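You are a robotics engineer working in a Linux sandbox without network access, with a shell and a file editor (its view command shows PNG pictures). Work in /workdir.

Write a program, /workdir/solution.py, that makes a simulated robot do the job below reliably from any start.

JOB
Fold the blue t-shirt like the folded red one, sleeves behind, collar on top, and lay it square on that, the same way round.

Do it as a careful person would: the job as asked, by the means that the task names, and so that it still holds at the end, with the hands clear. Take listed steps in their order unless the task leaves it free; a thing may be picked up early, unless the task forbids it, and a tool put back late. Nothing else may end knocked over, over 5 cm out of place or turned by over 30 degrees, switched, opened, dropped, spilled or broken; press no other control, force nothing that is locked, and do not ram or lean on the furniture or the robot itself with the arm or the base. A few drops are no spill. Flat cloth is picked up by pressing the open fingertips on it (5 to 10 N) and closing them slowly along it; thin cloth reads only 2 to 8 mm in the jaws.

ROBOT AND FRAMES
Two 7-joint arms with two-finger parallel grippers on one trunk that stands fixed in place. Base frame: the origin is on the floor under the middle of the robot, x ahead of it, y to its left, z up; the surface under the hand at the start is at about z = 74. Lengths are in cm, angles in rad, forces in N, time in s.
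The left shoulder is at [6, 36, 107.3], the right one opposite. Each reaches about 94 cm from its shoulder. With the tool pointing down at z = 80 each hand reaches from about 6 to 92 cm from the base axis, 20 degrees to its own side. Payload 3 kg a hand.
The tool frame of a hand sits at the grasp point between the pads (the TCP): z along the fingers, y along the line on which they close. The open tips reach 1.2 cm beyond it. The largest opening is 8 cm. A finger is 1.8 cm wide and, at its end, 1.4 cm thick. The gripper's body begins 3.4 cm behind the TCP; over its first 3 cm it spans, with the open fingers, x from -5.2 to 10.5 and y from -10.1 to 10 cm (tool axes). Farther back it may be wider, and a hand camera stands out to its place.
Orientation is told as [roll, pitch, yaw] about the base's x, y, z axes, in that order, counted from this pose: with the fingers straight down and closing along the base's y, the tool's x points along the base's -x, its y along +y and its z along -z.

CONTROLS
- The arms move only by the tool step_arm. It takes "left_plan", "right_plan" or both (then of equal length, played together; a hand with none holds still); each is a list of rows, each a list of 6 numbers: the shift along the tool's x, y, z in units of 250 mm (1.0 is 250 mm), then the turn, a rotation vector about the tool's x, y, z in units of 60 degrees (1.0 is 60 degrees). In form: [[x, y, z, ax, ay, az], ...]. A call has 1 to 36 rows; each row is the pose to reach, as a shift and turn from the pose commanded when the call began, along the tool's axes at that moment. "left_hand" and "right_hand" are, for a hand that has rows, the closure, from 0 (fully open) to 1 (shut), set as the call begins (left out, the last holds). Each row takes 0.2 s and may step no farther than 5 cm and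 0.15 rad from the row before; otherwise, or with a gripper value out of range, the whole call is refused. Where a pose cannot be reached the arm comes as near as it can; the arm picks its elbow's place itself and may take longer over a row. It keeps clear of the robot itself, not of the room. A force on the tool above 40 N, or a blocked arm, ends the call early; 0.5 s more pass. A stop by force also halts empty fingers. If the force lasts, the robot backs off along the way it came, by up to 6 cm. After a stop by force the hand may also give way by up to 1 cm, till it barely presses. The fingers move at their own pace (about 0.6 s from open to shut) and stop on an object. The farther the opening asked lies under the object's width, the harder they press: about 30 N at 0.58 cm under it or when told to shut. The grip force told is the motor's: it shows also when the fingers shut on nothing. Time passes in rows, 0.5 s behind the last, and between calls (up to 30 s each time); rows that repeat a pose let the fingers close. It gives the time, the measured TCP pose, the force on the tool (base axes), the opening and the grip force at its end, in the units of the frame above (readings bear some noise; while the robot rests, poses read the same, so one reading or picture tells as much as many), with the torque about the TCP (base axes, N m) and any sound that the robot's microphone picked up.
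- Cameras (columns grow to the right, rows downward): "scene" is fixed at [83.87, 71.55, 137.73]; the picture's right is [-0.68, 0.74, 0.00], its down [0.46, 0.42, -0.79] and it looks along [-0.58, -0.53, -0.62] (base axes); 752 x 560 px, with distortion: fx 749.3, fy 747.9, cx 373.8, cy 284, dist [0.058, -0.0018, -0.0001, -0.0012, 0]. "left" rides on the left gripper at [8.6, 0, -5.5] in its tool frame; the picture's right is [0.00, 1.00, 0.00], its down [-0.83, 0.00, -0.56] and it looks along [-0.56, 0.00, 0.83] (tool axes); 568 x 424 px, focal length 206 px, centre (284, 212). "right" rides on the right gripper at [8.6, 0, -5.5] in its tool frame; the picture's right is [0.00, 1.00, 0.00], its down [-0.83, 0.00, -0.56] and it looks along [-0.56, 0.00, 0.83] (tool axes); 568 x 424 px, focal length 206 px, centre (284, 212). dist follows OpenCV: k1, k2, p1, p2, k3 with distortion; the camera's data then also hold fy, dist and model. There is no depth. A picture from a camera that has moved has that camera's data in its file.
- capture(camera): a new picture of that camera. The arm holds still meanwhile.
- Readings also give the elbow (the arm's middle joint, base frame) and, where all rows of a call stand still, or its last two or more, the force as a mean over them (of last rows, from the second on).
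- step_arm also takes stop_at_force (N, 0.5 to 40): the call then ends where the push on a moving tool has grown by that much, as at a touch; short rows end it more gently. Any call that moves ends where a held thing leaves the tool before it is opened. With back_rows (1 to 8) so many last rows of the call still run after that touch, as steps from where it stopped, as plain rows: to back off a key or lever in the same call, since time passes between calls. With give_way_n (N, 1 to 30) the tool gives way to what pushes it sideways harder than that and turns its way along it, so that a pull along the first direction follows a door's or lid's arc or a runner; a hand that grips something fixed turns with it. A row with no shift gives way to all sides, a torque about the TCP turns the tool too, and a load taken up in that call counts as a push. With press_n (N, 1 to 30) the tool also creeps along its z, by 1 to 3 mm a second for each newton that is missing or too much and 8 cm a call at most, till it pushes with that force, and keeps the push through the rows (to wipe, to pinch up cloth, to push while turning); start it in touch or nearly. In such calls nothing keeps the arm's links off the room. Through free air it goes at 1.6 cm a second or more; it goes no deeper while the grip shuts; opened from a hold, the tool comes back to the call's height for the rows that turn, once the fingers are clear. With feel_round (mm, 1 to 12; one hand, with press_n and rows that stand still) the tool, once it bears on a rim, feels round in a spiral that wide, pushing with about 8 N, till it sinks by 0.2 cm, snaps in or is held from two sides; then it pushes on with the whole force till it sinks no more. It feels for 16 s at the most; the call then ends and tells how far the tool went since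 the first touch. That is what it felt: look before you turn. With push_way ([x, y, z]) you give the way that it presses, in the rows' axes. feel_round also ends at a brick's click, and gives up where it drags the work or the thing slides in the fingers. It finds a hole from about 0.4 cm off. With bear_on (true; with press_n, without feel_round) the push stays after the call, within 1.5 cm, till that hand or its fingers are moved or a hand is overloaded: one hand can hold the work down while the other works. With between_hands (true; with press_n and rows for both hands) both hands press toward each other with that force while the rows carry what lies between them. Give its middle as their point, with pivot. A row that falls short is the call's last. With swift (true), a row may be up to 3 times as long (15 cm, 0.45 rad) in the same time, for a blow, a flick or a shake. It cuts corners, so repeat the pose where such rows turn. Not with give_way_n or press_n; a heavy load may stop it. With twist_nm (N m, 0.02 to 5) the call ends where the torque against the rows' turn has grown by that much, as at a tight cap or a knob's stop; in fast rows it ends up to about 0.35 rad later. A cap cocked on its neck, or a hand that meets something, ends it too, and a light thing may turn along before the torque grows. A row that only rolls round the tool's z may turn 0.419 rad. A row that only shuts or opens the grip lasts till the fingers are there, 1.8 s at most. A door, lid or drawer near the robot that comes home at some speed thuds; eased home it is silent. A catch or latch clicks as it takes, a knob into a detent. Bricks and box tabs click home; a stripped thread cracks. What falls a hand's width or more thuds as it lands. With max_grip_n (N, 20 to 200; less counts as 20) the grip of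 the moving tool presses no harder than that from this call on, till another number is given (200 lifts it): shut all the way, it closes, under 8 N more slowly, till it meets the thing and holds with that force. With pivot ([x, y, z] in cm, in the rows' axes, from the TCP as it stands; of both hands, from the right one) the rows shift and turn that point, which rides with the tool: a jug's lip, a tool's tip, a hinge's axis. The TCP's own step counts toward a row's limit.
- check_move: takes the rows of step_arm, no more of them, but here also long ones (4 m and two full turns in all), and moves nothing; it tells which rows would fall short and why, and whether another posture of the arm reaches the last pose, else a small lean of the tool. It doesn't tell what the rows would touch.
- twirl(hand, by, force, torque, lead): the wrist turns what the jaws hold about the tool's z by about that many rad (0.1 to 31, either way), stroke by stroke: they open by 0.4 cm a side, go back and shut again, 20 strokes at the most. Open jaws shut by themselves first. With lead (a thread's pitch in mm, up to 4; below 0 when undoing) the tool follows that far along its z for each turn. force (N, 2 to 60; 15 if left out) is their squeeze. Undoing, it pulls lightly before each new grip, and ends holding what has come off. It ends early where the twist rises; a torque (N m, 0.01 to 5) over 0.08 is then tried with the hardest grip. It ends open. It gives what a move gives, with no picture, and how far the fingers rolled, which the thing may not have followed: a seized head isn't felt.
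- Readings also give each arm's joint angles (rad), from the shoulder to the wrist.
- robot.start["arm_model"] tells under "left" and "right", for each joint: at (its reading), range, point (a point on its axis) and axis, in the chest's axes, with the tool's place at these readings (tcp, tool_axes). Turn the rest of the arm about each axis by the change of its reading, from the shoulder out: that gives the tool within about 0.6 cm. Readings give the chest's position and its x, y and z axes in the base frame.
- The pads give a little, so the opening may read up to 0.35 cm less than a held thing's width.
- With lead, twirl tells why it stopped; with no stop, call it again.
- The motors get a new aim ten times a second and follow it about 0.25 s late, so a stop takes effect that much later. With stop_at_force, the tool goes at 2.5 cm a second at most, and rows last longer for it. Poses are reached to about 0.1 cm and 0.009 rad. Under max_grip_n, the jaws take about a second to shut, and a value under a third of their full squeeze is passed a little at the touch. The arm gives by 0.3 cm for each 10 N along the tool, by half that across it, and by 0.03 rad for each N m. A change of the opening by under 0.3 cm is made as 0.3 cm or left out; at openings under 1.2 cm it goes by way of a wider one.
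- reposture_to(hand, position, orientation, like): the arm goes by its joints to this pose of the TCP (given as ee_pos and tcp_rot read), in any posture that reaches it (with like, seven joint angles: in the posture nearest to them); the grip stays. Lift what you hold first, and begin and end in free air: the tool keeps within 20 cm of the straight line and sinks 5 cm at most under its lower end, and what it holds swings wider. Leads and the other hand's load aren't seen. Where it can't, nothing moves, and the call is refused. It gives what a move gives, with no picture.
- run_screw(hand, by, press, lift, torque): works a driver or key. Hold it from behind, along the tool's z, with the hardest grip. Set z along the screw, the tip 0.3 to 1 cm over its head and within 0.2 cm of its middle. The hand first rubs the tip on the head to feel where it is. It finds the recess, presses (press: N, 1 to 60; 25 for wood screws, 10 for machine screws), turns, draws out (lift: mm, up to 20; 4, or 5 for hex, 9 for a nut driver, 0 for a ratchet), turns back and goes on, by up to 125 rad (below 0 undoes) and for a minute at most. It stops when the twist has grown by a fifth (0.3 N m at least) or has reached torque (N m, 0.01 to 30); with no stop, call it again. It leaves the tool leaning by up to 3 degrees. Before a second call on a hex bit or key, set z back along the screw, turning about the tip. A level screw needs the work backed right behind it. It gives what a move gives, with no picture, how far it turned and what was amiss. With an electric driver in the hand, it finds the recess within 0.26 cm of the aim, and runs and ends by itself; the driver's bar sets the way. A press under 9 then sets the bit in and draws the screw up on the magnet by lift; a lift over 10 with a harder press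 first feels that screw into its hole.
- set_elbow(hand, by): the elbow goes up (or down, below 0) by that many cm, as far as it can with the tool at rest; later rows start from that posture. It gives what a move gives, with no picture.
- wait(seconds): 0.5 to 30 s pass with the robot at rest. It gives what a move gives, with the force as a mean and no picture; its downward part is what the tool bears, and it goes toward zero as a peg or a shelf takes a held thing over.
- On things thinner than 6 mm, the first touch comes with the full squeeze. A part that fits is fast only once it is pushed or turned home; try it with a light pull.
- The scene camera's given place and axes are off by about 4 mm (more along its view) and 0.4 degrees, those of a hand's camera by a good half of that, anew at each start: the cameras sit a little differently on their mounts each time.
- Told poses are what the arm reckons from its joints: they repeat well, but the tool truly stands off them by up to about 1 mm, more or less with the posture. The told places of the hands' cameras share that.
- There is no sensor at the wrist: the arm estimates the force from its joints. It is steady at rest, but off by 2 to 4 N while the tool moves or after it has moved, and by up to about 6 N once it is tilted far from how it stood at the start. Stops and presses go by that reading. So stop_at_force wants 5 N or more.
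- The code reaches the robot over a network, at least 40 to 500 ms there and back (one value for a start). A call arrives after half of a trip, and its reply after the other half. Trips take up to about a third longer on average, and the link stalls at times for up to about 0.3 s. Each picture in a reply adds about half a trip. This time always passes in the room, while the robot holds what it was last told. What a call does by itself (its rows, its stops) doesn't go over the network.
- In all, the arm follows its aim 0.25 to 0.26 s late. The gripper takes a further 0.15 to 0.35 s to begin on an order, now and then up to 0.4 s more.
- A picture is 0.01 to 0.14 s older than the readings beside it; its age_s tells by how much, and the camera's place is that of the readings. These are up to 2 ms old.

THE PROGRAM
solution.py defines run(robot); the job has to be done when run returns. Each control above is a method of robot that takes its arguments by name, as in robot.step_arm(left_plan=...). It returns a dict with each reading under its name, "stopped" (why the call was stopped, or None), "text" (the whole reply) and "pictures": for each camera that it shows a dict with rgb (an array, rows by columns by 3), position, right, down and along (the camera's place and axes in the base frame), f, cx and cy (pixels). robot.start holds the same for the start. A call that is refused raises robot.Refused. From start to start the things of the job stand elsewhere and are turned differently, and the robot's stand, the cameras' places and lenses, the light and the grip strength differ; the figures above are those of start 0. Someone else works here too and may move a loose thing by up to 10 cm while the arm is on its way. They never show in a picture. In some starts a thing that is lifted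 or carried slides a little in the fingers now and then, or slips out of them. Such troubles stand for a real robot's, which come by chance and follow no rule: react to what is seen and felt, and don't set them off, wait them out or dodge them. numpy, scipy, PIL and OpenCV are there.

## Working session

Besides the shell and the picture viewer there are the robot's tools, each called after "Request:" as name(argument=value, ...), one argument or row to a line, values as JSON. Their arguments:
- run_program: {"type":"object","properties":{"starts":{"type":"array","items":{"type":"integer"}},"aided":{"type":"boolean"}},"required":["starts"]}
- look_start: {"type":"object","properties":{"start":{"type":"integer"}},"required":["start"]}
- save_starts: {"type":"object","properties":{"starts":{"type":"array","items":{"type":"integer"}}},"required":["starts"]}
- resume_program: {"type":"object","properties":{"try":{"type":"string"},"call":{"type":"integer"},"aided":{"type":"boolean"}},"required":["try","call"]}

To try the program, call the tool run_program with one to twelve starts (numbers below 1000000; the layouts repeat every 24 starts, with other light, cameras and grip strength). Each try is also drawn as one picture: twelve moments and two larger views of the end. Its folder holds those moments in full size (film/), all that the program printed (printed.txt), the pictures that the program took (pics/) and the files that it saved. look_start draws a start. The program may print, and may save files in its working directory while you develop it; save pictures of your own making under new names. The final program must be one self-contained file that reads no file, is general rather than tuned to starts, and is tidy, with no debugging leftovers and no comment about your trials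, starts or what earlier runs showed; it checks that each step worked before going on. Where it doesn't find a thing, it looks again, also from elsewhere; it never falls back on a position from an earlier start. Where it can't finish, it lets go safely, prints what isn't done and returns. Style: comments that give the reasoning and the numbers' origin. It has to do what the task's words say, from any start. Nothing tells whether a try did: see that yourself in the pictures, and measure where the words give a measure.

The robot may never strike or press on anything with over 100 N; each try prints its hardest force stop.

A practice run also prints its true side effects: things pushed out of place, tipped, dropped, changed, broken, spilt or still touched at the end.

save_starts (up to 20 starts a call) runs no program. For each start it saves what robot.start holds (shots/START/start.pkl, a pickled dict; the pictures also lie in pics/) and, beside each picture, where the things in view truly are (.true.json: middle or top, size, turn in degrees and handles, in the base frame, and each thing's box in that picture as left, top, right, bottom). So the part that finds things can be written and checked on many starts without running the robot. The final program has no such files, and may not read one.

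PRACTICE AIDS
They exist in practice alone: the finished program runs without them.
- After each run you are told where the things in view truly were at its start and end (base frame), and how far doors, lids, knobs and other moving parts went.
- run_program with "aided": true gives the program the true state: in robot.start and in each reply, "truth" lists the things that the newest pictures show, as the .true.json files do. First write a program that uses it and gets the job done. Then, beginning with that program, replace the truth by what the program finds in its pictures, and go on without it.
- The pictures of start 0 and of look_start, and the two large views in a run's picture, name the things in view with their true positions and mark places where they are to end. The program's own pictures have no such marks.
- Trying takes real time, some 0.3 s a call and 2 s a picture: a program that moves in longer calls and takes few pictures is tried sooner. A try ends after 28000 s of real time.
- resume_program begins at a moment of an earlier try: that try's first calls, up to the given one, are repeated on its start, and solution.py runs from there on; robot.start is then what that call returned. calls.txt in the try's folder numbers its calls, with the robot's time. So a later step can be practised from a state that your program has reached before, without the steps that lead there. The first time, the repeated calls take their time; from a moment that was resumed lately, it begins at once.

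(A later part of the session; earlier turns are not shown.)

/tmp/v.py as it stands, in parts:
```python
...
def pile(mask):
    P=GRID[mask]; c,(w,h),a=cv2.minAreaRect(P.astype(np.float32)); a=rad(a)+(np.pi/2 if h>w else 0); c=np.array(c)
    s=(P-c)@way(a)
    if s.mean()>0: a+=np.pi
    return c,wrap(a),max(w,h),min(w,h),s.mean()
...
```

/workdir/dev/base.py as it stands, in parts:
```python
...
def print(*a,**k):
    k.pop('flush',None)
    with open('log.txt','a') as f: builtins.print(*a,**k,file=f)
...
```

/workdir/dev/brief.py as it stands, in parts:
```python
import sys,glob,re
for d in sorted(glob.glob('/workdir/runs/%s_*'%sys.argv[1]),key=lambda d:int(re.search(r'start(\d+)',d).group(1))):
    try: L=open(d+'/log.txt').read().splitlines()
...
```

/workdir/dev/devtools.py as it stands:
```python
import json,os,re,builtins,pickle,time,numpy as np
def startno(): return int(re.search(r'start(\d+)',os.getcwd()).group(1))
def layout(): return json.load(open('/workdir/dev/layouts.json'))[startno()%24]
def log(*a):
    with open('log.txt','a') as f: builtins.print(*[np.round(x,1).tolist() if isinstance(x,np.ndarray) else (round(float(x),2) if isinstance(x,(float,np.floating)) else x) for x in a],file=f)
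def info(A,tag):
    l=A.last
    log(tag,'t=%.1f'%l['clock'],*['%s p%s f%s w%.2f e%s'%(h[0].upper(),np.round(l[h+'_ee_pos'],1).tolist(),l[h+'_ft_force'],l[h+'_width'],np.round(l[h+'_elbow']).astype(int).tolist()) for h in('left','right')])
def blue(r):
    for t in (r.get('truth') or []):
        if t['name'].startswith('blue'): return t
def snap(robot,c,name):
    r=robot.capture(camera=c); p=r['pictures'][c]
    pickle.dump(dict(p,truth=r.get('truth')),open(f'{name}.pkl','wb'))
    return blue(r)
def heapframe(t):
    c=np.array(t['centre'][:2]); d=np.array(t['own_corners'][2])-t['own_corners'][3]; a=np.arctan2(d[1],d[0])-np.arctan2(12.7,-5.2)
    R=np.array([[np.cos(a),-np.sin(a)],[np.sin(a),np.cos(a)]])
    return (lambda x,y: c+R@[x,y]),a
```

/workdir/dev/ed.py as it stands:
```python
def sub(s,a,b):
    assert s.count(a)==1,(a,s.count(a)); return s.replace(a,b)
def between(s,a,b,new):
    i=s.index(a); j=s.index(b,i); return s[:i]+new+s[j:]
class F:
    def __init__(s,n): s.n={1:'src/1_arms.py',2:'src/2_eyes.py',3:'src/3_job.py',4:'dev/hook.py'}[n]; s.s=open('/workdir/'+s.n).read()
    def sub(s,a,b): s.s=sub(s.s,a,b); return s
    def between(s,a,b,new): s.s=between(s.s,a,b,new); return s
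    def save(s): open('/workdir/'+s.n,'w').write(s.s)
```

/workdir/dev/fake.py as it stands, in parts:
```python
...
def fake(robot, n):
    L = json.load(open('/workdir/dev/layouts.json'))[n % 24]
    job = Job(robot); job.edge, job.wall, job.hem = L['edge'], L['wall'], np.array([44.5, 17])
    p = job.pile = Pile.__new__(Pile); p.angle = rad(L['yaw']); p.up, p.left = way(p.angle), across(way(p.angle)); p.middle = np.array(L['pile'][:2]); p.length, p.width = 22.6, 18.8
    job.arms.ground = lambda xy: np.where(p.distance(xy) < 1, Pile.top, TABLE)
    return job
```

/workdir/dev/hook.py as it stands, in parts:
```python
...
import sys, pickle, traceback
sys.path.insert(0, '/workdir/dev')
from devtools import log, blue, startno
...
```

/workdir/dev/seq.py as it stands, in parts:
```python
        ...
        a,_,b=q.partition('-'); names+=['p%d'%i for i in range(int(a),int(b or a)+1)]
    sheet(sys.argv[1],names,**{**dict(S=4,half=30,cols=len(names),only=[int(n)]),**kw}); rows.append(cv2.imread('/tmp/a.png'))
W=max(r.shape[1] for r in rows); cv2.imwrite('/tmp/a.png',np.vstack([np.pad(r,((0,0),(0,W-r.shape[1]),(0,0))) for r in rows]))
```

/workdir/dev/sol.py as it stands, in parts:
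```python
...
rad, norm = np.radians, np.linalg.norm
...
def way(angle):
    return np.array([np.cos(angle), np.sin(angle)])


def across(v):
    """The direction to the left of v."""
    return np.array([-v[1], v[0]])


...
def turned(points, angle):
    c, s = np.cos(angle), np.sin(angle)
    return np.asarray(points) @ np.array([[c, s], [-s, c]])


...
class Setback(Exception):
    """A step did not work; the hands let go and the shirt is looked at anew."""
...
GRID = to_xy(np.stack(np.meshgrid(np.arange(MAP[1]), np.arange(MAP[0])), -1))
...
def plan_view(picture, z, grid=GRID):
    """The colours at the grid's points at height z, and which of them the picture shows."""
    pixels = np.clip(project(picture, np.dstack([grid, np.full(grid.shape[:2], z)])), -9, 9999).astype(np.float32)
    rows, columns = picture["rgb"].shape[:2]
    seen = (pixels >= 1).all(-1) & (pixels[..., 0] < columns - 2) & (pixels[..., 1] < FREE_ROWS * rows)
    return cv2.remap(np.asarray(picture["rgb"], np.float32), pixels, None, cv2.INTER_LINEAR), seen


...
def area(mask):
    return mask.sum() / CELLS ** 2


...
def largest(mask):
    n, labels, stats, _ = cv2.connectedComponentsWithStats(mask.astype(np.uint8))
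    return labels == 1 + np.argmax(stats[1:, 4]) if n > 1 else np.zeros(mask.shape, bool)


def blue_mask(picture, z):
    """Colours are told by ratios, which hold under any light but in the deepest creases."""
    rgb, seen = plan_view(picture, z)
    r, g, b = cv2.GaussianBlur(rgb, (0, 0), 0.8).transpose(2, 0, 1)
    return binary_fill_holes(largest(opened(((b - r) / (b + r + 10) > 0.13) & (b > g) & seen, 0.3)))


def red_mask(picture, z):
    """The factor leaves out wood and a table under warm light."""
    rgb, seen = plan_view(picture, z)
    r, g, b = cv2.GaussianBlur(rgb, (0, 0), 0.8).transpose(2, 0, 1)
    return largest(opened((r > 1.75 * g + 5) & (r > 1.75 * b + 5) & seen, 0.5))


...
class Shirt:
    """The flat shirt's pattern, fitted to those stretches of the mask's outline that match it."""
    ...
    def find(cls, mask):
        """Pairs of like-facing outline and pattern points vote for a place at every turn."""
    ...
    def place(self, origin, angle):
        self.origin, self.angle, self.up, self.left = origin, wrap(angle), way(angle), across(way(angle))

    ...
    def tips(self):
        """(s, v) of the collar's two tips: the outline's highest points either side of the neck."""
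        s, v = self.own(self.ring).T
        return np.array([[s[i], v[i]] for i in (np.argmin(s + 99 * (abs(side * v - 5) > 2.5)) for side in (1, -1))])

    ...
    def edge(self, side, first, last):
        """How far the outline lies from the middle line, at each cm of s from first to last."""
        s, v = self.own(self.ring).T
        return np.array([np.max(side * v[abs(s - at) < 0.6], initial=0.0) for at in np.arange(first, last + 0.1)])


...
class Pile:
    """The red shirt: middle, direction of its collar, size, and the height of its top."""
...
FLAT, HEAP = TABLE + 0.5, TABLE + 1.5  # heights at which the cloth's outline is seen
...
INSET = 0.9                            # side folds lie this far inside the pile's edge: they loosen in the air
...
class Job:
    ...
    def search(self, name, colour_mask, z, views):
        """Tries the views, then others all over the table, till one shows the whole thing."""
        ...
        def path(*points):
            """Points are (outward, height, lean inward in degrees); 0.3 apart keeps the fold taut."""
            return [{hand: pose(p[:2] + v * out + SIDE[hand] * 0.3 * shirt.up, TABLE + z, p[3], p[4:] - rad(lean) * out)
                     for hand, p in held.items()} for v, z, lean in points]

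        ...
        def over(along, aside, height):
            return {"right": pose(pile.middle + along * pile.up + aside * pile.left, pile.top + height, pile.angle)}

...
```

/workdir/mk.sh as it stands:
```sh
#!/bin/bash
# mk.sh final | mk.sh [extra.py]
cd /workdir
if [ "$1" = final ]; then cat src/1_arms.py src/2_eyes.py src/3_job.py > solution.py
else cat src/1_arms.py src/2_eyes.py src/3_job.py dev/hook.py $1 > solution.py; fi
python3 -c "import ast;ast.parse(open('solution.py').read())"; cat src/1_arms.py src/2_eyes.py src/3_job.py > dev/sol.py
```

Request:
run_program(
  starts=[200,201,202,203,204,205,206,207,208,209,210,211],
)

```text
start 200: the program ran to its end; ended at 310 s after 128 calls; force stops 0; side effects: none; picture: runs/062_start200/film.png
truly, at the start (base frame, cm): blue t-shirt middle [68.9, 18.2, 76.8], its own corners (two of the hem, then the upper outer ends) [[65.6, 14.3, 74.2], [66.2, 20.4, 74.2], [62.0, 21.5, 75.0], [72.0, 12.1, 74.1]], the middle of its top edge [74.2, 21.6, 75.5], 20% lying open; folded red t-shirt middle [63.1, -24.1, 77.1], turned -75.0 degrees; folded cream t-shirt middle [64.1, -22.9, 75.0], turned -77.0 degrees
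truly, at the end (base frame, cm): blue t-shirt middle [63.1, -24.8, 79.3], its own corners (two of the hem, then the upper outer ends) [[70.3, -18.7, 78.9], [72.5, -25.9, 78.7], [69.3, -22.3, 79.0], [69.6, -24.1, 79.9]], the middle of its top edge [74.1, -22.7, 78.3], 29% lying open; folded red t-shirt middle [63.1, -24.1, 77.1], turned -75.0 degrees; folded cream t-shirt middle [64.1, -22.9, 75.0], turned -77.0 degrees; small power bank middle [53.8, -63.0, 75.1], turned -85.0 degrees
Done: the blue shirt lies folded on the red one.

start 201: the program ran to its end; ended at 345 s after 144 calls; force stops 0; side effects: none; picture: runs/062_start201/film.png
truly, at the start (base frame, cm): blue t-shirt middle [65.0, 3.7, 76.8], its own corners (two of the hem, then the upper outer ends) [[60.1, 2.1, 74.2], [63.8, 7.0, 74.2], [60.8, 10.1, 75.0], [64.3, -3.2, 74.1]], the middle of its top edge [71.2, 3.7, 75.5], 20% lying open; folded red t-shirt middle [68.3, -34.4, 77.1], turned -64.0 degrees; folded cream t-shirt middle [69.0, -33.9, 75.0], turned -66.0 degrees
truly, at the end (base frame, cm): blue t-shirt middle [66.9, -33.9, 79.6], its own corners (two of the hem, then the upper outer ends) [[71.3, -30.0, 79.1], [75.6, -35.3, 78.9], [70.5, -29.8, 79.3], [70.3, -33.3, 80.3]], the middle of its top edge [77.2, -30.1, 78.3], 27% lying open; folded red t-shirt middle [68.3, -34.4, 77.1], turned -64.0 degrees; folded cream t-shirt middle [69.0, -33.9, 75.0], turned -66.0 degrees
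Done: the blue shirt lies folded on the red one.

start 202: the program ran to its end; ended at 537 s after 230 calls; force stops 0; side effects: none; picture: runs/062_start202/film.png
truly, at the start (base frame, cm): blue t-shirt middle [66.2, 1.9, 76.8], its own corners (two of the hem, then the upper outer ends) [[61.7, -0.5, 74.2], [64.5, 4.9, 74.2], [61.0, 7.5, 75.0], [66.7, -5.0, 74.1]], the middle of its top edge [72.4, 3.0, 75.5], 20% lying open; folded red t-shirt middle [53.5, -25.6, 77.1], turned -63.0 degrees; folded cream t-shirt middle [54.2, -25.2, 75.0], turned -65.0 degrees
truly, at the end (base frame, cm): blue t-shirt middle [52.5, -25.8, 79.3], its own corners (two of the hem, then the upper outer ends) [[57.6, -18.8, 78.7], [59.9, -23.9, 79.0], [55.7, -21.6, 78.7], [58.7, -27.0, 79.7]], the middle of its top edge [62.8, -20.1, 78.3], 29% lying open; folded red t-shirt middle [53.5, -25.6, 77.1], turned -63.0 degrees; folded cream t-shirt middle [54.2, -25.2, 75.0], turned -65.0 degrees
Done: the blue shirt lies folded on the red one.

start 203: the program ran to its end; ended at 275 s after 128 calls; force stops 0; side effects: none; picture: runs/062_start203/film.png
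truly, at the start (base frame, cm): blue t-shirt middle [64.8, 3.3, 76.8], its own corners (two of the hem, then the upper outer ends) [[62.5, -1.3, 74.2], [61.6, 4.8, 74.2], [57.3, 4.8, 75.0], [69.2, -2.0, 74.1]], the middle of its top edge [69.1, 7.8, 75.5], 20% lying open; folded red t-shirt middle [64.7, -31.8, 77.1], turned -116.0 degrees; folded cream t-shirt middle [65.6, -31.4, 75.0], turned -119.0 degrees
truly, at the end (base frame, cm): blue t-shirt middle [64.4, -31.4, 79.3], its own corners (two of the hem, then the upper outer ends) [[75.3, -30.4, 78.7], [69.6, -39.5, 78.8], [70.7, -29.8, 79.3], [67.8, -36.0, 79.4]], the middle of its top edge [74.6, -36.3, 78.3], 30% lying open; folded red t-shirt middle [64.7, -31.8, 77.1], turned -116.0 degrees; folded cream t-shirt middle [65.6, -31.4, 75.0], turned -119.0 degrees
Done: the blue shirt lies folded on the red one.

start 204: the program ran to its end; ended at 307 s after 142 calls; force stops 0; side effects: none; picture: runs/062_start204/film.png
truly, at the start (base frame, cm): blue t-shirt middle [66.1, -3.3, 76.8], its own corners (two of the hem, then the upper outer ends) [[61.9, -6.2, 74.2], [64.1, -0.5, 74.2], [60.3, 1.6, 75.0], [67.4, -10.1, 74.1]], the middle of its top edge [72.1, -1.5, 75.5], 20% lying open; folded red t-shirt middle [74.7, -28.1, 77.1], turned -112.0 degrees; folded cream t-shirt middle [75.6, -27.6, 75.0], turned -115.0 degrees
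truly, at the end (base frame, cm): blue t-shirt middle [74.0, -28.5, 79.3], its own corners (two of the hem, then the upper outer ends) [[84.9, -27.6, 78.8], [80.7, -34.0, 79.4], [78.7, -29.5, 78.8], [78.8, -31.5, 79.9]], the middle of its top edge [84.0, -33.5, 79.1], 28% lying open; folded red t-shirt middle [74.7, -28.1, 77.1], turned -112.0 degrees
Done: the blue shirt lies folded on the red one.

start 205: the program ran to its end; ended at 293 s after 128 calls; force stops 0; side effects: none; picture: runs/062_start205/film.png
truly, at the start (base frame, cm): blue t-shirt middle [68.0, 6.3, 76.8], its own corners (two of the hem, then the upper outer ends) [[64.7, 2.4, 74.2], [65.3, 8.5, 74.2], [61.1, 9.5, 75.0], [71.0, 0.1, 74.1]], the middle of its top edge [73.3, 9.6, 75.5], 20% lying open; folded red t-shirt middle [57.7, -33.5, 77.1], turned -59.0 degrees; folded cream t-shirt middle [58.3, -33.0, 75.0], turned -62.0 degrees
truly, at the end (base frame, cm): blue t-shirt middle [57.0, -33.6, 79.3], its own corners (two of the hem, then the upper outer ends) [[61.5, -24.5, 79.2], [66.7, -33.2, 78.8], [61.5, -30.2, 79.3], [61.5, -29.7, 79.6]], the middle of its top edge [67.5, -28.4, 78.3], 30% lying open; folded red t-shirt middle [57.7, -33.5, 77.1], turned -59.0 degrees; folded cream t-shirt middle [58.3, -33.0, 75.0], turned -62.0 degrees
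Done: the blue shirt lies folded on the red one.

start 206: the program ran to its end; ended at 376 s after 170 calls; force stops 0; side effects: none; picture: runs/062_start206/film.png
truly, at the start (base frame, cm): blue t-shirt middle [63.8, 2.0, 76.8], its own corners (two of the hem, then the upper outer ends) [[59.2, -0.3, 74.2], [62.2, 5.1, 74.2], [58.7, 7.7, 75.0], [64.1, -4.9, 74.1]], the middle of its top edge [70.0, 3.0, 75.5], 20% lying open; folded red t-shirt middle [74.1, -27.8, 77.1], turned -82.0 degrees; folded cream t-shirt middle [75.3, -26.8, 75.0], turned -85.0 degrees
truly, at the end (base frame, cm): blue t-shirt middle [73.9, -28.6, 79.4], its own corners (two of the hem, then the upper outer ends) [[82.8, -24.7, 79.0], [82.3, -32.3, 78.4], [79.7, -27.6, 79.4], [78.0, -30.1, 79.8]], the middle of its top edge [85.5, -27.2, 78.2], 27% lying open; folded red t-shirt middle [74.1, -27.8, 77.1], turned -82.0 degrees
Done: the blue shirt lies folded on the red one.

start 207: the program ran to its end; ended at 305 s after 128 calls; force stops 0; side effects: none; picture: runs/062_start207/film.png
truly, at the start (base frame, cm): blue t-shirt middle [66.2, 9.2, 76.8], its own corners (two of the hem, then the upper outer ends) [[64.1, 4.5, 74.2], [63.0, 10.6, 74.2], [58.7, 10.4, 75.0], [70.9, 4.1, 74.1]], the middle of its top edge [70.4, 13.9, 75.5], 20% lying open; folded red t-shirt middle [55.9, -23.1, 77.1], turned -64.0 degrees; folded cream t-shirt middle [56.6, -22.6, 75.0], turned -66.0 degrees
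truly, at the end (base frame, cm): blue t-shirt middle [55.0, -23.0, 79.4], its own corners (two of the hem, then the upper outer ends) [[60.6, -17.6, 79.5], [64.4, -23.1, 79.1], [58.3, -21.2, 79.4], [60.2, -20.5, 80.7]], the middle of its top edge [65.4, -18.1, 78.3], 29% lying open; folded red t-shirt middle [55.9, -23.1, 77.1], turned -64.0 degrees; folded cream t-shirt middle [56.6, -22.6, 75.0], turned -66.0 degrees
Done: the blue shirt lies folded on the red one.

start 208: the program ran to its end; ended at 296 s after 128 calls; force stops 0; side effects: none; picture: runs/062_start208/film.png
truly, at the start (base frame, cm): blue t-shirt middle [56.6, 3.8, 76.8], its own corners (two of the hem, then the upper outer ends) [[52.4, 0.8, 74.2], [54.5, 6.6, 74.2], [50.7, 8.6, 75.0], [58.0, -3.0, 74.1]], the middle of its top edge [62.6, 5.7, 75.5], 20% lying open; folded red t-shirt middle [61.4, -25.4, 77.1], turned -91.0 degrees; folded cream t-shirt middle [62.4, -25.2, 75.0], turned -93.0 degrees
truly, at the end (base frame, cm): blue t-shirt middle [60.4, -25.3, 79.3], its own corners (two of the hem, then the upper outer ends) [[69.4, -20.6, 79.8], [67.6, -24.4, 79.0], [66.1, -22.5, 78.7], [65.2, -27.8, 80.4]], the middle of its top edge [71.6, -24.9, 78.3], 28% lying open; folded red t-shirt middle [61.4, -25.4, 77.1], turned -91.0 degrees; folded cream t-shirt middle [62.4, -25.2, 75.0], turned -93.0 degrees
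Done: the blue shirt lies folded on the red one.

start 209: the program ran to its end; ended at 258 s after 128 calls; force stops 0; side effects: none; picture: runs/062_start209/film.png
truly, at the start (base frame, cm): blue t-shirt middle [56.9, -2.7, 76.8], its own corners (two of the hem, then the upper outer ends) [[53.5, -6.6, 74.2], [54.2, -0.5, 74.2], [50.0, 0.6, 75.0], [59.9, -9.0, 74.1]], the middle of its top edge [62.2, 0.5, 75.5], 20% lying open; folded red t-shirt middle [57.1, -27.9, 77.1], turned -90.0 degrees; folded cream t-shirt middle [58.1, -27.6, 75.0], turned -93.0 degrees
truly, at the end (base frame, cm): blue t-shirt middle [56.6, -27.8, 79.4], its own corners (two of the hem, then the upper outer ends) [[65.7, -23.8, 78.7], [63.4, -31.1, 78.8], [63.3, -28.1, 78.3], [62.3, -30.7, 80.0]], the middle of its top edge [68.4, -27.5, 78.2], 28% lying open; folded red t-shirt middle [57.1, -27.9, 77.1], turned -90.0 degrees; folded cream t-shirt middle [58.1, -27.6, 75.0], turned -93.0 degrees
Done: the blue shirt lies folded on the red one.

start 210: the program ran to its end; ended at 365 s after 144 calls; force stops 0; side effects: none; picture: runs/062_start210/film.png
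truly, at the start (base frame, cm): blue t-shirt middle [68.0, 3.1, 76.8], its own corners (two of the hem, then the upper outer ends) [[63.2, 1.2, 74.2], [66.6, 6.4, 74.2], [63.4, 9.3, 75.0], [67.8, -3.7, 74.1]], the middle of its top edge [74.2, 3.7, 75.5], 20% lying open; folded red t-shirt middle [71.6, -36.1, 77.1], turned -103.0 degrees; folded cream t-shirt middle [72.6, -36.1, 75.0], turned -106.0 degrees
truly, at the end (base frame, cm): blue t-shirt middle [70.2, -35.4, 79.5], its own corners (two of the hem, then the upper outer ends) [[80.6, -30.4, 78.4], [74.8, -39.1, 78.6], [73.2, -38.1, 79.0], [74.0, -37.2, 79.7]], the middle of its top edge [82.1, -38.9, 78.3], 29% lying open; folded red t-shirt middle [71.6, -36.1, 77.1], turned -103.0 degrees; folded cream t-shirt middle [72.6, -36.1, 75.0], turned -106.0 degrees
Done: the blue shirt lies folded on the red one.

start 211: the program ran to its end; ended at 258 s after 128 calls; force stops 0; side effects: none; picture: runs/062_start211/film.png
truly, at the start (base frame, cm): blue t-shirt middle [60.0, -2.8, 76.8], its own corners (two of the hem, then the upper outer ends) [[56.2, -6.3, 74.2], [57.5, -0.3, 74.2], [53.5, 1.3, 75.0], [62.3, -9.3, 74.1]], the middle of its top edge [65.6, -0.1, 75.5], 20% lying open; folded red t-shirt middle [49.9, -36.1, 77.1], turned -79.0 degrees; folded cream t-shirt middle [51.0, -34.9, 75.0], turned -82.0 degrees
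truly, at the end (base frame, cm): blue t-shirt middle [49.7, -35.7, 79.4], its own corners (two of the hem, then the upper outer ends) [[55.8, -30.0, 78.4], [57.2, -36.2, 78.6], [51.9, -33.6, 79.8], [57.1, -37.3, 79.7]], the middle of its top edge [61.8, -33.9, 77.5], 29% lying open; folded red t-shirt middle [49.9, -36.1, 77.1], turned -79.0 degrees; folded cream t-shirt middle [51.0, -34.9, 75.0], turned -82.0 degrees
Done: the blue shirt lies folded on the red one.
```

```bash
cd /workdir; ls runs/062_start200/pics | tail -6; cat runs/062_start200/pics/$(ls runs/062_start200/pics | grep json | tail -1) | head -c 600; echo; ls runs/062_start200; head -c 400 dev/layouts.json; grep -o '"folded red[^}]*}' start0/pics/*true.json shots/0/pics/*true.json 2>/dev/null | head -2 | cut -c1-600
```

```text
124_right.json
124_right.png
154_right.json
154_right.png
157_right.json
157_right.png
{"position": [68.89, -22.19, 100.37], "right": [0.0029, 1.0, -0.0013], "down": [0.9392, -0.0022, 0.3434], "along": [0.3434, -0.0023, -0.9392], "f": 206.4, "cx": 284.0, "cy": 212.0, "age_s": 0.09}
calls.txt
film
film.png
pics
printed.txt
solution.py
[{"edge": 30, "wall": 84, "pile": [63.0, -2.3, 77.1], "yaw": 27.0, "blue": [57.7, 33.6, 76.8]}, {"edge": 30, "wall": 64, "pile": [63.4, -27.6, 77.1], "yaw": -13.0, "blue": [60.5, 14.6, 76.8]}, {"edge": 30, "wall": 64, "pile": [65.1, -17.5, 77.1], "yaw": -29.0, "blue": [61.5, 13.4, 76.8]}, {"edge": 40, "wall": 54, "pile": [58.6, -35.4, 77.1], "yaw": -19.0, "blue": [63.0, 0.7, 76.8]}, {"edge": 40, "shots/0/pics/000_left.true.json:"folded red t-shirt", "centre": [63.0, -2.3, 77.1], "size": [18.9, 22.9, 2.1], "yaw": -63.0, "tilt": 0, "foot_top_z": [76.1, 78.2], "box": [0, 178, 101, 269]}
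shots/0/pics/000_right.true.json:"folded red t-shirt", "centre": [63.0, -2.3, 77.1], "size": [18.9, 22.9, 2.1], "yaw": -63.0, "tilt": 0, "foot_top_z": [76.1, 78.2], "box": [191, 187, 308, 277]}
```

```bash
cd /workdir && cat > dev/judge.py <<'EOF'
"""judge.py RUN: the last overview of each try, in the frame of the true pile (from layouts.json)."""
import sys,glob,re,json; sys.path.insert(0,'/workdir/dev')
from sol import *
LAY=json.load(open('/workdir/dev/layouts.json')); ims=[]; S=10
def load(f):
    p={k:np.array(v) if isinstance(v,list) else v for k,v in json.load(open(f)).items()}; p['rgb']=cv2.imread(f[:-4]+'png')[...,::-1]; return p
for d in sorted(glob.glob('/workdir/runs/%s_*'%sys.argv[1]),key=lambda d:int(d.split('start')[-1])):
    n=int(d.split('start')[-1]); L=LAY[n%24]; fs=sorted(glob.glob(d+'/pics/*.json'),key=lambda f:int(f.split('/')[-1].split('_')[0]))
    p=load(fs[-2]); c=np.array(L['pile'][:2]); up=way(rad(L['yaw'])); left=across(up)
    if n%24==0:  # there the pile may have been nudged: take it from the last picture of the bare pile
        q=Pile(red_mask(load(fs[-5]),77.6)); print('   pile seen at',q.middle.round(1),round(np.degrees(q.angle))); c,up,left=q.middle,q.up,q.left
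    r=np.arange(15,-15,-1/S); g=c+r[:,None,None]*up+r[None,:,None]*left
    im=plan_view(p,79.2,g)[0]; R,G,B=cv2.GaussianBlur(im,(0,0),2).transpose(2,0,1); m=binary_fill_holes(largest(((B-R)/(B+R+10)>.13)&(B>G)))
    i,j=np.nonzero(m); u,v=r[i],r[j]; (cx,cy),(a,b),ang=cv2.minAreaRect(np.c_[u,v].astype(np.float32)); ang=(ang+45)%90-45
    core=cv2.morphologyEx(m.astype(np.uint8),cv2.MORPH_OPEN,cv2.getStructuringElement(cv2.MORPH_ELLIPSE,(41,41)))
    out=cv2.distanceTransform(1-core,cv2.DIST_L2,5)[m].max()/S
    print(n,'size %.1f x %.1f'%(np.ptp(v),np.ptp(u)),'edges collar %+.1f fold %+.1f left %+.1f right %+.1f'%(u.max()-11.45,-u.min()-11.45,v.max()-9.45,-v.min()-9.45),'turn %.0f fill %.2f out %.1f'%(ang,m.sum()/S/S/a/b,out))
    im=np.clip(im*130/np.median(B[m]),0,255).astype(np.uint8)[...,::-1].copy()
    cv2.rectangle(im,(int((15-9.45)*S),int((15-11.45)*S)),(int((15+9.45)*S),int((15+11.45)*S)),(0,0,255),1); cv2.putText(im,str(n),(3,18),0,.6,(0,0,0),2); ims.append(im)
while len(ims)%6: ims.append(ims[0]*0)
cv2.imwrite('/tmp/a.png',np.vstack([np.hstack(ims[i:i+6]) for i in range(0,len(ims),6)]))
EOF
python3 dev/judge.py 062
```

```text
200 size 20.5 x 22.4 edges collar +0.4 fold -0.9 left -0.1 right +1.7 turn -1 fill 0.88 out 0.4
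201 size 17.0 x 23.8 edges collar -0.0 fold +0.9 left +0.3 right -2.2 turn -0 fill 0.91 out 0.6
202 size 18.9 x 23.6 edges collar +0.3 fold +0.4 left +0.9 right -0.9 turn 3 fill 0.90 out 0.5
203 size 19.7 x 22.2 edges collar +0.1 fold -0.8 left +1.1 right -0.3 turn 1 fill 0.90 out 0.6
204 size 19.5 x 22.3 edges collar +0.1 fold -0.7 left -0.2 right +0.8 turn 2 fill 0.92 out 0.5
205 size 20.0 x 23.4 edges collar +0.5 fold +0.0 left +1.0 right +0.1 turn 3 fill 0.89 out 0.5
206 size 18.4 x 22.5 edges collar +0.4 fold -0.8 left -1.1 right +0.6 turn 0 fill 0.92 out 0.4
207 size 19.0 x 23.0 edges collar +0.2 fold -0.1 left +0.7 right -0.6 turn 0 fill 0.92 out 0.6
208 size 20.1 x 23.1 edges collar -0.4 fold +0.6 left +0.6 right +0.6 turn 5 fill 0.89 out 0.5
209 size 18.6 x 23.6 edges collar +0.6 fold +0.1 left +0.3 right -0.6 turn 3 fill 0.90 out 0.6
210 size 19.1 x 23.7 edges collar +0.3 fold +0.5 left +0.6 right -0.4 turn -1 fill 0.91 out 0.5
211 size 19.3 x 24.0 edges collar +1.3 fold -0.2 left +1.1 right -0.7 turn 1 fill 0.90 out 0.6
```

View /tmp/a.png

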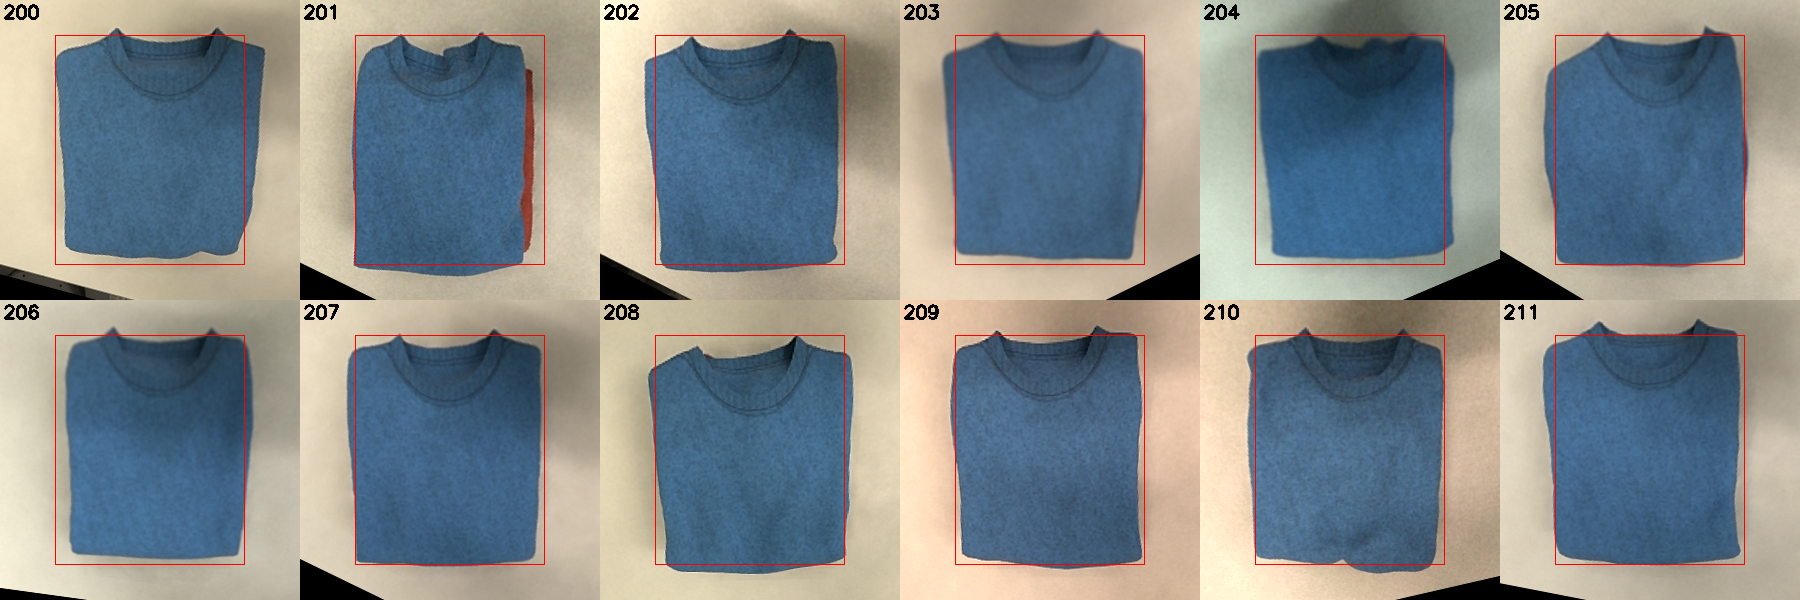

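```bash
cd /workdir && cat > /tmp/w.py <<'EOF'
import glob,re,numpy as np
R=[]
for f in sorted(glob.glob('runs/05[5-9]*/log.txt')+glob.glob('runs/061*/log.txt')):
    L=open(f).read().splitlines(); e=None
    for i,l in enumerate(L):
        if l.startswith('   tips'):
            m=re.search(r'L (\[.*?\]) R (\[.*?\])',L[i-1]); e=(np.array(eval(m.group(1)))[1:-1],np.array(eval(m.group(2)))[1:-1]); tips=np.array(eval(l[8:])); res=None
        if l.startswith('RESULT') and e is not None:
            m=re.search(r'u (\S+) (\S+) v (\S+) (\S+) w.*fill (\S+)',l); res=list(map(float,m.groups()))
    if e is not None and res: w=e[0]+e[1]; R.append((w.mean(),w.min(),w.max(),tips[:,1].mean(),res[3]-res[2],res[3]-9.45,-res[2]-9.45,res[1]-11.45,-res[0]-11.45,res[4]))
R=np.array(sorted(R)); np.set_printoptions(precision=2,suppress=True,linewidth=150); print(len(R)); print(R[:6]); print(R[-5:]); print(R.mean(0)); print(R.std(0)); print(np.corrcoef(R[:,0],R[:,4])[0,1], np.sort(abs(R[:,5:9]).max(1))[-8:])
EOF
python3 /tmp/w.py; ls runs/062_start201/pics | grep png | tr '\n' ' '; python3 - <<'EOF'
import sys,glob,json; sys.path.insert(0,'/workdir/dev')
from sol import *
def load(f):
    p={k:np.array(v) if isinstance(v,list) else v for k,v in json.load(open(f)).items()}; p['rgb']=cv2.imread(f[:-4]+'png')[...,::-1]; return p
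fs=sorted(glob.glob('/workdir/runs/062_start201/pics/*.json')); r=np.arange(28,-28,-1/6); ims=[]
for f in (fs[-9],fs[-7],fs[-6]):
    p=load(f); ims.append(plan_view(p,FLAT,np.array([66,17])+r[:,None,None]*way(0)+r[None,:,None]*way(np.pi/2))[0][...,::-1])
m=blue_mask(p,FLAT); P=GRID[m]; print([round(np.ptp(P[abs(P[:,0]-x)<.5,1]),1) for x in range(48,84,4)])
cv2.imwrite('/tmp/a.png',np.hstack(ims).clip(0,255))
EOF
```

```text
56
[[16.31 15.8  16.8  -0.75 19.08  0.14  0.04 -0.48  0.47  0.9 ]
 [16.35 14.7  17.8  -0.9  18.68  0.76 -0.98 -0.5   0.6   0.9 ]
 [16.35 15.4  17.2   0.95 20.64  1.03  0.71  0.92  0.29  0.84]
 [16.45 16.1  16.8   0.15 19.25  0.3   0.05 -0.22  0.07  0.9 ]
 [16.57 16.3  17.    0.7  19.   -0.32  0.42  0.16 -0.46  0.91]
 [16.65 16.1  17.2   0.05 19.28  1.08 -0.7   0.05  1.08  0.89]]
[[17.58 17.1  17.8  -0.65 20.38  0.87  0.61 -0.24  0.52  0.89]
 [17.58 17.2  18.1  -0.15 19.62  0.82 -0.1   0.34  0.77  0.91]
 [17.6  17.5  17.8  -0.2  21.03  1.05  1.08 -0.55  1.43  0.91]
 [17.89 17.5  18.3  -0.9  20.17  1.24  0.03  0.68  0.14  0.89]
 [18.48 18.1  19.1  -1.   21.18  1.53  0.75  0.99  1.17  0.9 ]]
[17.08 16.66 17.55 -0.26 19.88  0.58  0.4   0.26  0.36  0.9 ]
[0.4  0.52 0.38 0.59 0.7  0.6  0.63 0.46 0.46 0.01]
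0.533047205847167 [1.48 1.53 1.55 1.55 1.55 1.56 1.64 1.98]
000_left.png 000_right.png 000_scene.png 005_left.png 009_right.png 013_left.png 015_left.png 028_right.png 031_right.png 050_left.png 070_left.png 090_left.png 092_left.png 105_left.png 120_left.png 123_right.png 140_right.png 142_right.png 172_right.png 175_right.png [np.float64(18.0), np.float64(17.5), np.float64(17.2), np.float64(16.8), np.float64(16.2), np.float64(16.0), np.float64(15.5), np.float64(15.5), np.float64(15.2)][ WARN:0@0.316] global loadsave.cpp:1063 imwrite_ Unsupported depth image for selected encoder is fallbacked to CV_8U.
```

View /tmp/a.png

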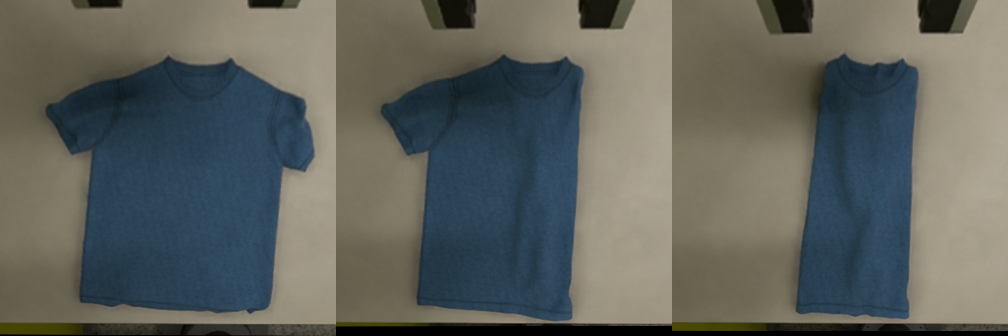

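```bash
cd /workdir && python3 - <<'EOF'
import pickle,glob,sys,json; sys.path.insert(0,'dev')
from sol import *
p=pickle.load(open('runs/061_start107/end.pkl','rb')); print([t for t in p['truth'] if 'blue' in t['name']])
R=[]
for f in sorted(glob.glob('runs/061*/end.pkl')+glob.glob('runs/059*/end.pkl')+glob.glob('runs/057*/end.pkl')):
    p=pickle.load(open(f,'rb')); b=[t for t in p['truth'] if 'blue' in t['name']]; r=[t for t in p['truth'] if 'red' in t['name']]
    if not b or not r: continue
    b,r=b[0],r[0]; g=lambda q: turned(np.atleast_2d(q)[:,:2]-r['centre'][:2],-rad(r['yaw']+90))
    C=g(np.array(b['corners'])); P=g(GRID[blue_mask(p,79.2)])
    R.append([C[:,0].max(),-C[:,0].min(),C[:,1].max(),-C[:,1].min(),P[:,0].max(),-P[:,0].min(),P[:,1].max(),-P[:,1].min()]+list(b.get('size',[0,0,0])))
R=np.array(R); np.set_printoptions(precision=1,suppress=True,linewidth=150); print(len(R)); print(R[:8]); print(R.mean(0),R.std(0))
EOF
```

```text
[{'name': 'blue t-shirt', 'centre': [64.6, -31.0, 79.3], 'corners': [[51.5, -35.4, 79.6], [70.5, -45.1, 78.3], [77.5, -26.2, 79.4], [59.5, -19.3, 80.5]], 'top_z': 81.2, 'own_corners': [[75.1, -27.4, 79.2], [71.0, -36.7, 79.1], [69.1, -29.9, 79.3], [71.2, -32.9, 80.1]], 'lies_open': 0.31, 'neck': [74.5, -37.8, 78.2]}]
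36
[[10.6  9.7  8.3  9.5 11.6 10.5  9.2  9.5  0.   0.   0. ]
 [10.6 11.1  9.8  9.5 11.2 12.4 10.   9.3  0.   0.   0. ]
 [11.4 10.6 11.4  9.7 12.1 11.8 11.4  9.7  0.   0.   0. ]
 [11.  10.5 10.2  9.1 12.2 11.4 10.7  9.5  0.   0.   0. ]
 [ 9.9 11.1  9.9  9.2 11.5 11.9  9.7  9.8  0.   0.   0. ]
 [ 9.8 11.5 10.6 10.2 11.2 12.6 10.2 10.4  0.   0.   0. ]
 [12.  10.8 10.5  8.9 12.7 11.1 10.6  9.   0.   0.   0. ]
 [10.7 10.9 11.1  9.  12.3 11.2 10.4  9.6  0.   0.   0. ]]
[10.5 10.8 10.   9.5 11.5 11.7 10.   9.7  0.   0.   0. ] [0.6 0.5 0.9 0.8 0.6 0.6 0.7 0.7 0.  0.  0. ]
```

```bash
cd /workdir && cat > /tmp/e.py <<'EOF'
import sys; sys.path.insert(0,'/workdir/dev')
from ed import F
f=F(3)
f.sub('''# Hand, point looked at''','''MOST_LAYS = 8                          # a shirt that so many lays leave crumpled is shaken out anew
# Hand, point looked at''')
f.sub('''            # A shirt that shows under a third of itself, or that eight lays left crumpled, is shaken out anew.
            shirt, places, hopeful = Shirt.find(mask), [], self.lays <= 8 and area(mask) > 500
''','''            shirt, places = Shirt.find(mask), []
            hopeful = self.lays <= MOST_LAYS and area(mask) > 500  # under a third of itself, it is a heap
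''')
f.sub('''        line = self.pile.width / 2 - INSET
''','''        line = self.pile.width / 2 - INSET
        self.lays = MOST_LAYS  # folds that go wrong come out only by shaking
''')
f.sub('''        if (max(abs(shirt.edge(side, 6, 39) - line).max() for side in (1, -1)) > 2.0
                or abs(''','''        # Stacking adds up to 1 to any error, and the job allows 2.5.
        if (abs(shirt.edge(1, 6, 39) + shirt.edge(-1, 6, 39) - 2 * line).max() > 1.6
                or max(abs(shirt.edge(side, 6, 39) - line).max() for side in (1, -1)) > 1.6
                or abs(''')
f.sub('less 0.2 for the camera','less 0.5 for the camera').sub('abs(over).max() < 2.3','abs(over).max() < 2.0').sub('abs(over.sum(1)).max() < 2.3','abs(over.sum(1)).max() < 2.0')
f.save()
EOF
python3 /tmp/e.py && ./mk.sh && python3 - <<'EOF'
import sys,glob,re,pickle; sys.path.insert(0,'/workdir/dev')
from sol import *
out=[]
for f in sorted(glob.glob('/workdir/runs/05[5-9]*/log.txt')+glob.glob('/workdir/runs/061*/log.txt')):
    L=open(f).read().splitlines()
    for i,l in enumerate(L):
        m=re.match(r'p(\d+) ',l)
        if m: k=m.group(1)
        if 'folded -1' in l: line=float(l.split()[-1])
        if l.startswith('   tips'):
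            m=re.search(r'origin (\[.*?\]) (\S+)',L[i-1]); o,a=np.array(eval(m.group(1))),rad(float(m.group(2)))
            s=Shirt(blue_mask(pickle.load(open(f[:-7]+'p%s.pkl'%k,'rb')),FLAT),o,a); s.place(o,a)
            w=s.edge(1,6,39)+s.edge(-1,6,39)-2*line
            out.append((round(abs(w).max(),1),int(abs(w).argmax()+6),round(max(abs(s.edge(x,6,39)-line).max() for x in (1,-1)),1),f[14:-8]))
print(len(out)); [print(*o) for o in sorted(out)[-12:]]
EOF
cat dev/devtools.py | grep -n -A6 "def startno"
```

```text
58
1.0 6 0.6 059_start98
1.0 8 0.8 059_start97
1.0 12 0.6 061_start106
1.0 16 0.6 056_start49
1.1 13 0.6 056_start62
1.1 35 0.6 057_start59
1.2 37 0.8 057_start95
1.5 12 0.8 056_start57
1.5 16 0.9 059_start69
1.5 36 0.9 055_start43
1.7 39 0.9 057_start69
1.9 33 1.7 061_start118
2:def startno(): return int(re.search(r'start(\d+)',os.getcwd()).group(1))
3-def layout(): return json.load(open('/workdir/dev/layouts.json'))[startno()%24]
4-def log(*a):
5-    with open('log.txt','a') as f: builtins.print(*[np.round(x,1).tolist() if isinstance(x,np.ndarray) else (round(float(x),2) if isinstance(x,(float,np.floating)) else x) for x in a],file=f)
6-def info(A,tag):
7-    l=A.last
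8-    log(tag,'t=%.1f'%l['clock'],*['%s p%s f%s w%.2f e%s'%(h[0].upper(),np.round(l[h+'_ee_pos'],1).tolist(),l[h+'_ft_force'],l[h+'_width'],np.round(l[h+'_elbow']).astype(int).tolist()) for h in('left','right')])
```

```bash
cd /workdir && cat > dev/x19.py <<'EOF'
LIMIT = 1200
_done = []
def _once():
    if _done: return False
    _done.append(1); log('   FORCED'); return True
_mode = startno() % 3
if _mode == 0:
    _fo = Job.fold
    def _fold(self, shirt):
        r = _fo(self, shirt)
        if _once(): raise Setback('forced strip rejection')
        return r
    Job.fold = _fold
elif _mode == 1:
    _i2 = Job.inspect
    Job.inspect = lambda self: _i2(self) + (['forced'] if _once() else [])
else:
    _le = Job.lay_by_ends
    Job.lay_by_ends = lambda self, places: False if _once() else _le(self, places)
EOF
./mk.sh dev/x19.py
```

```text
(no output)
```

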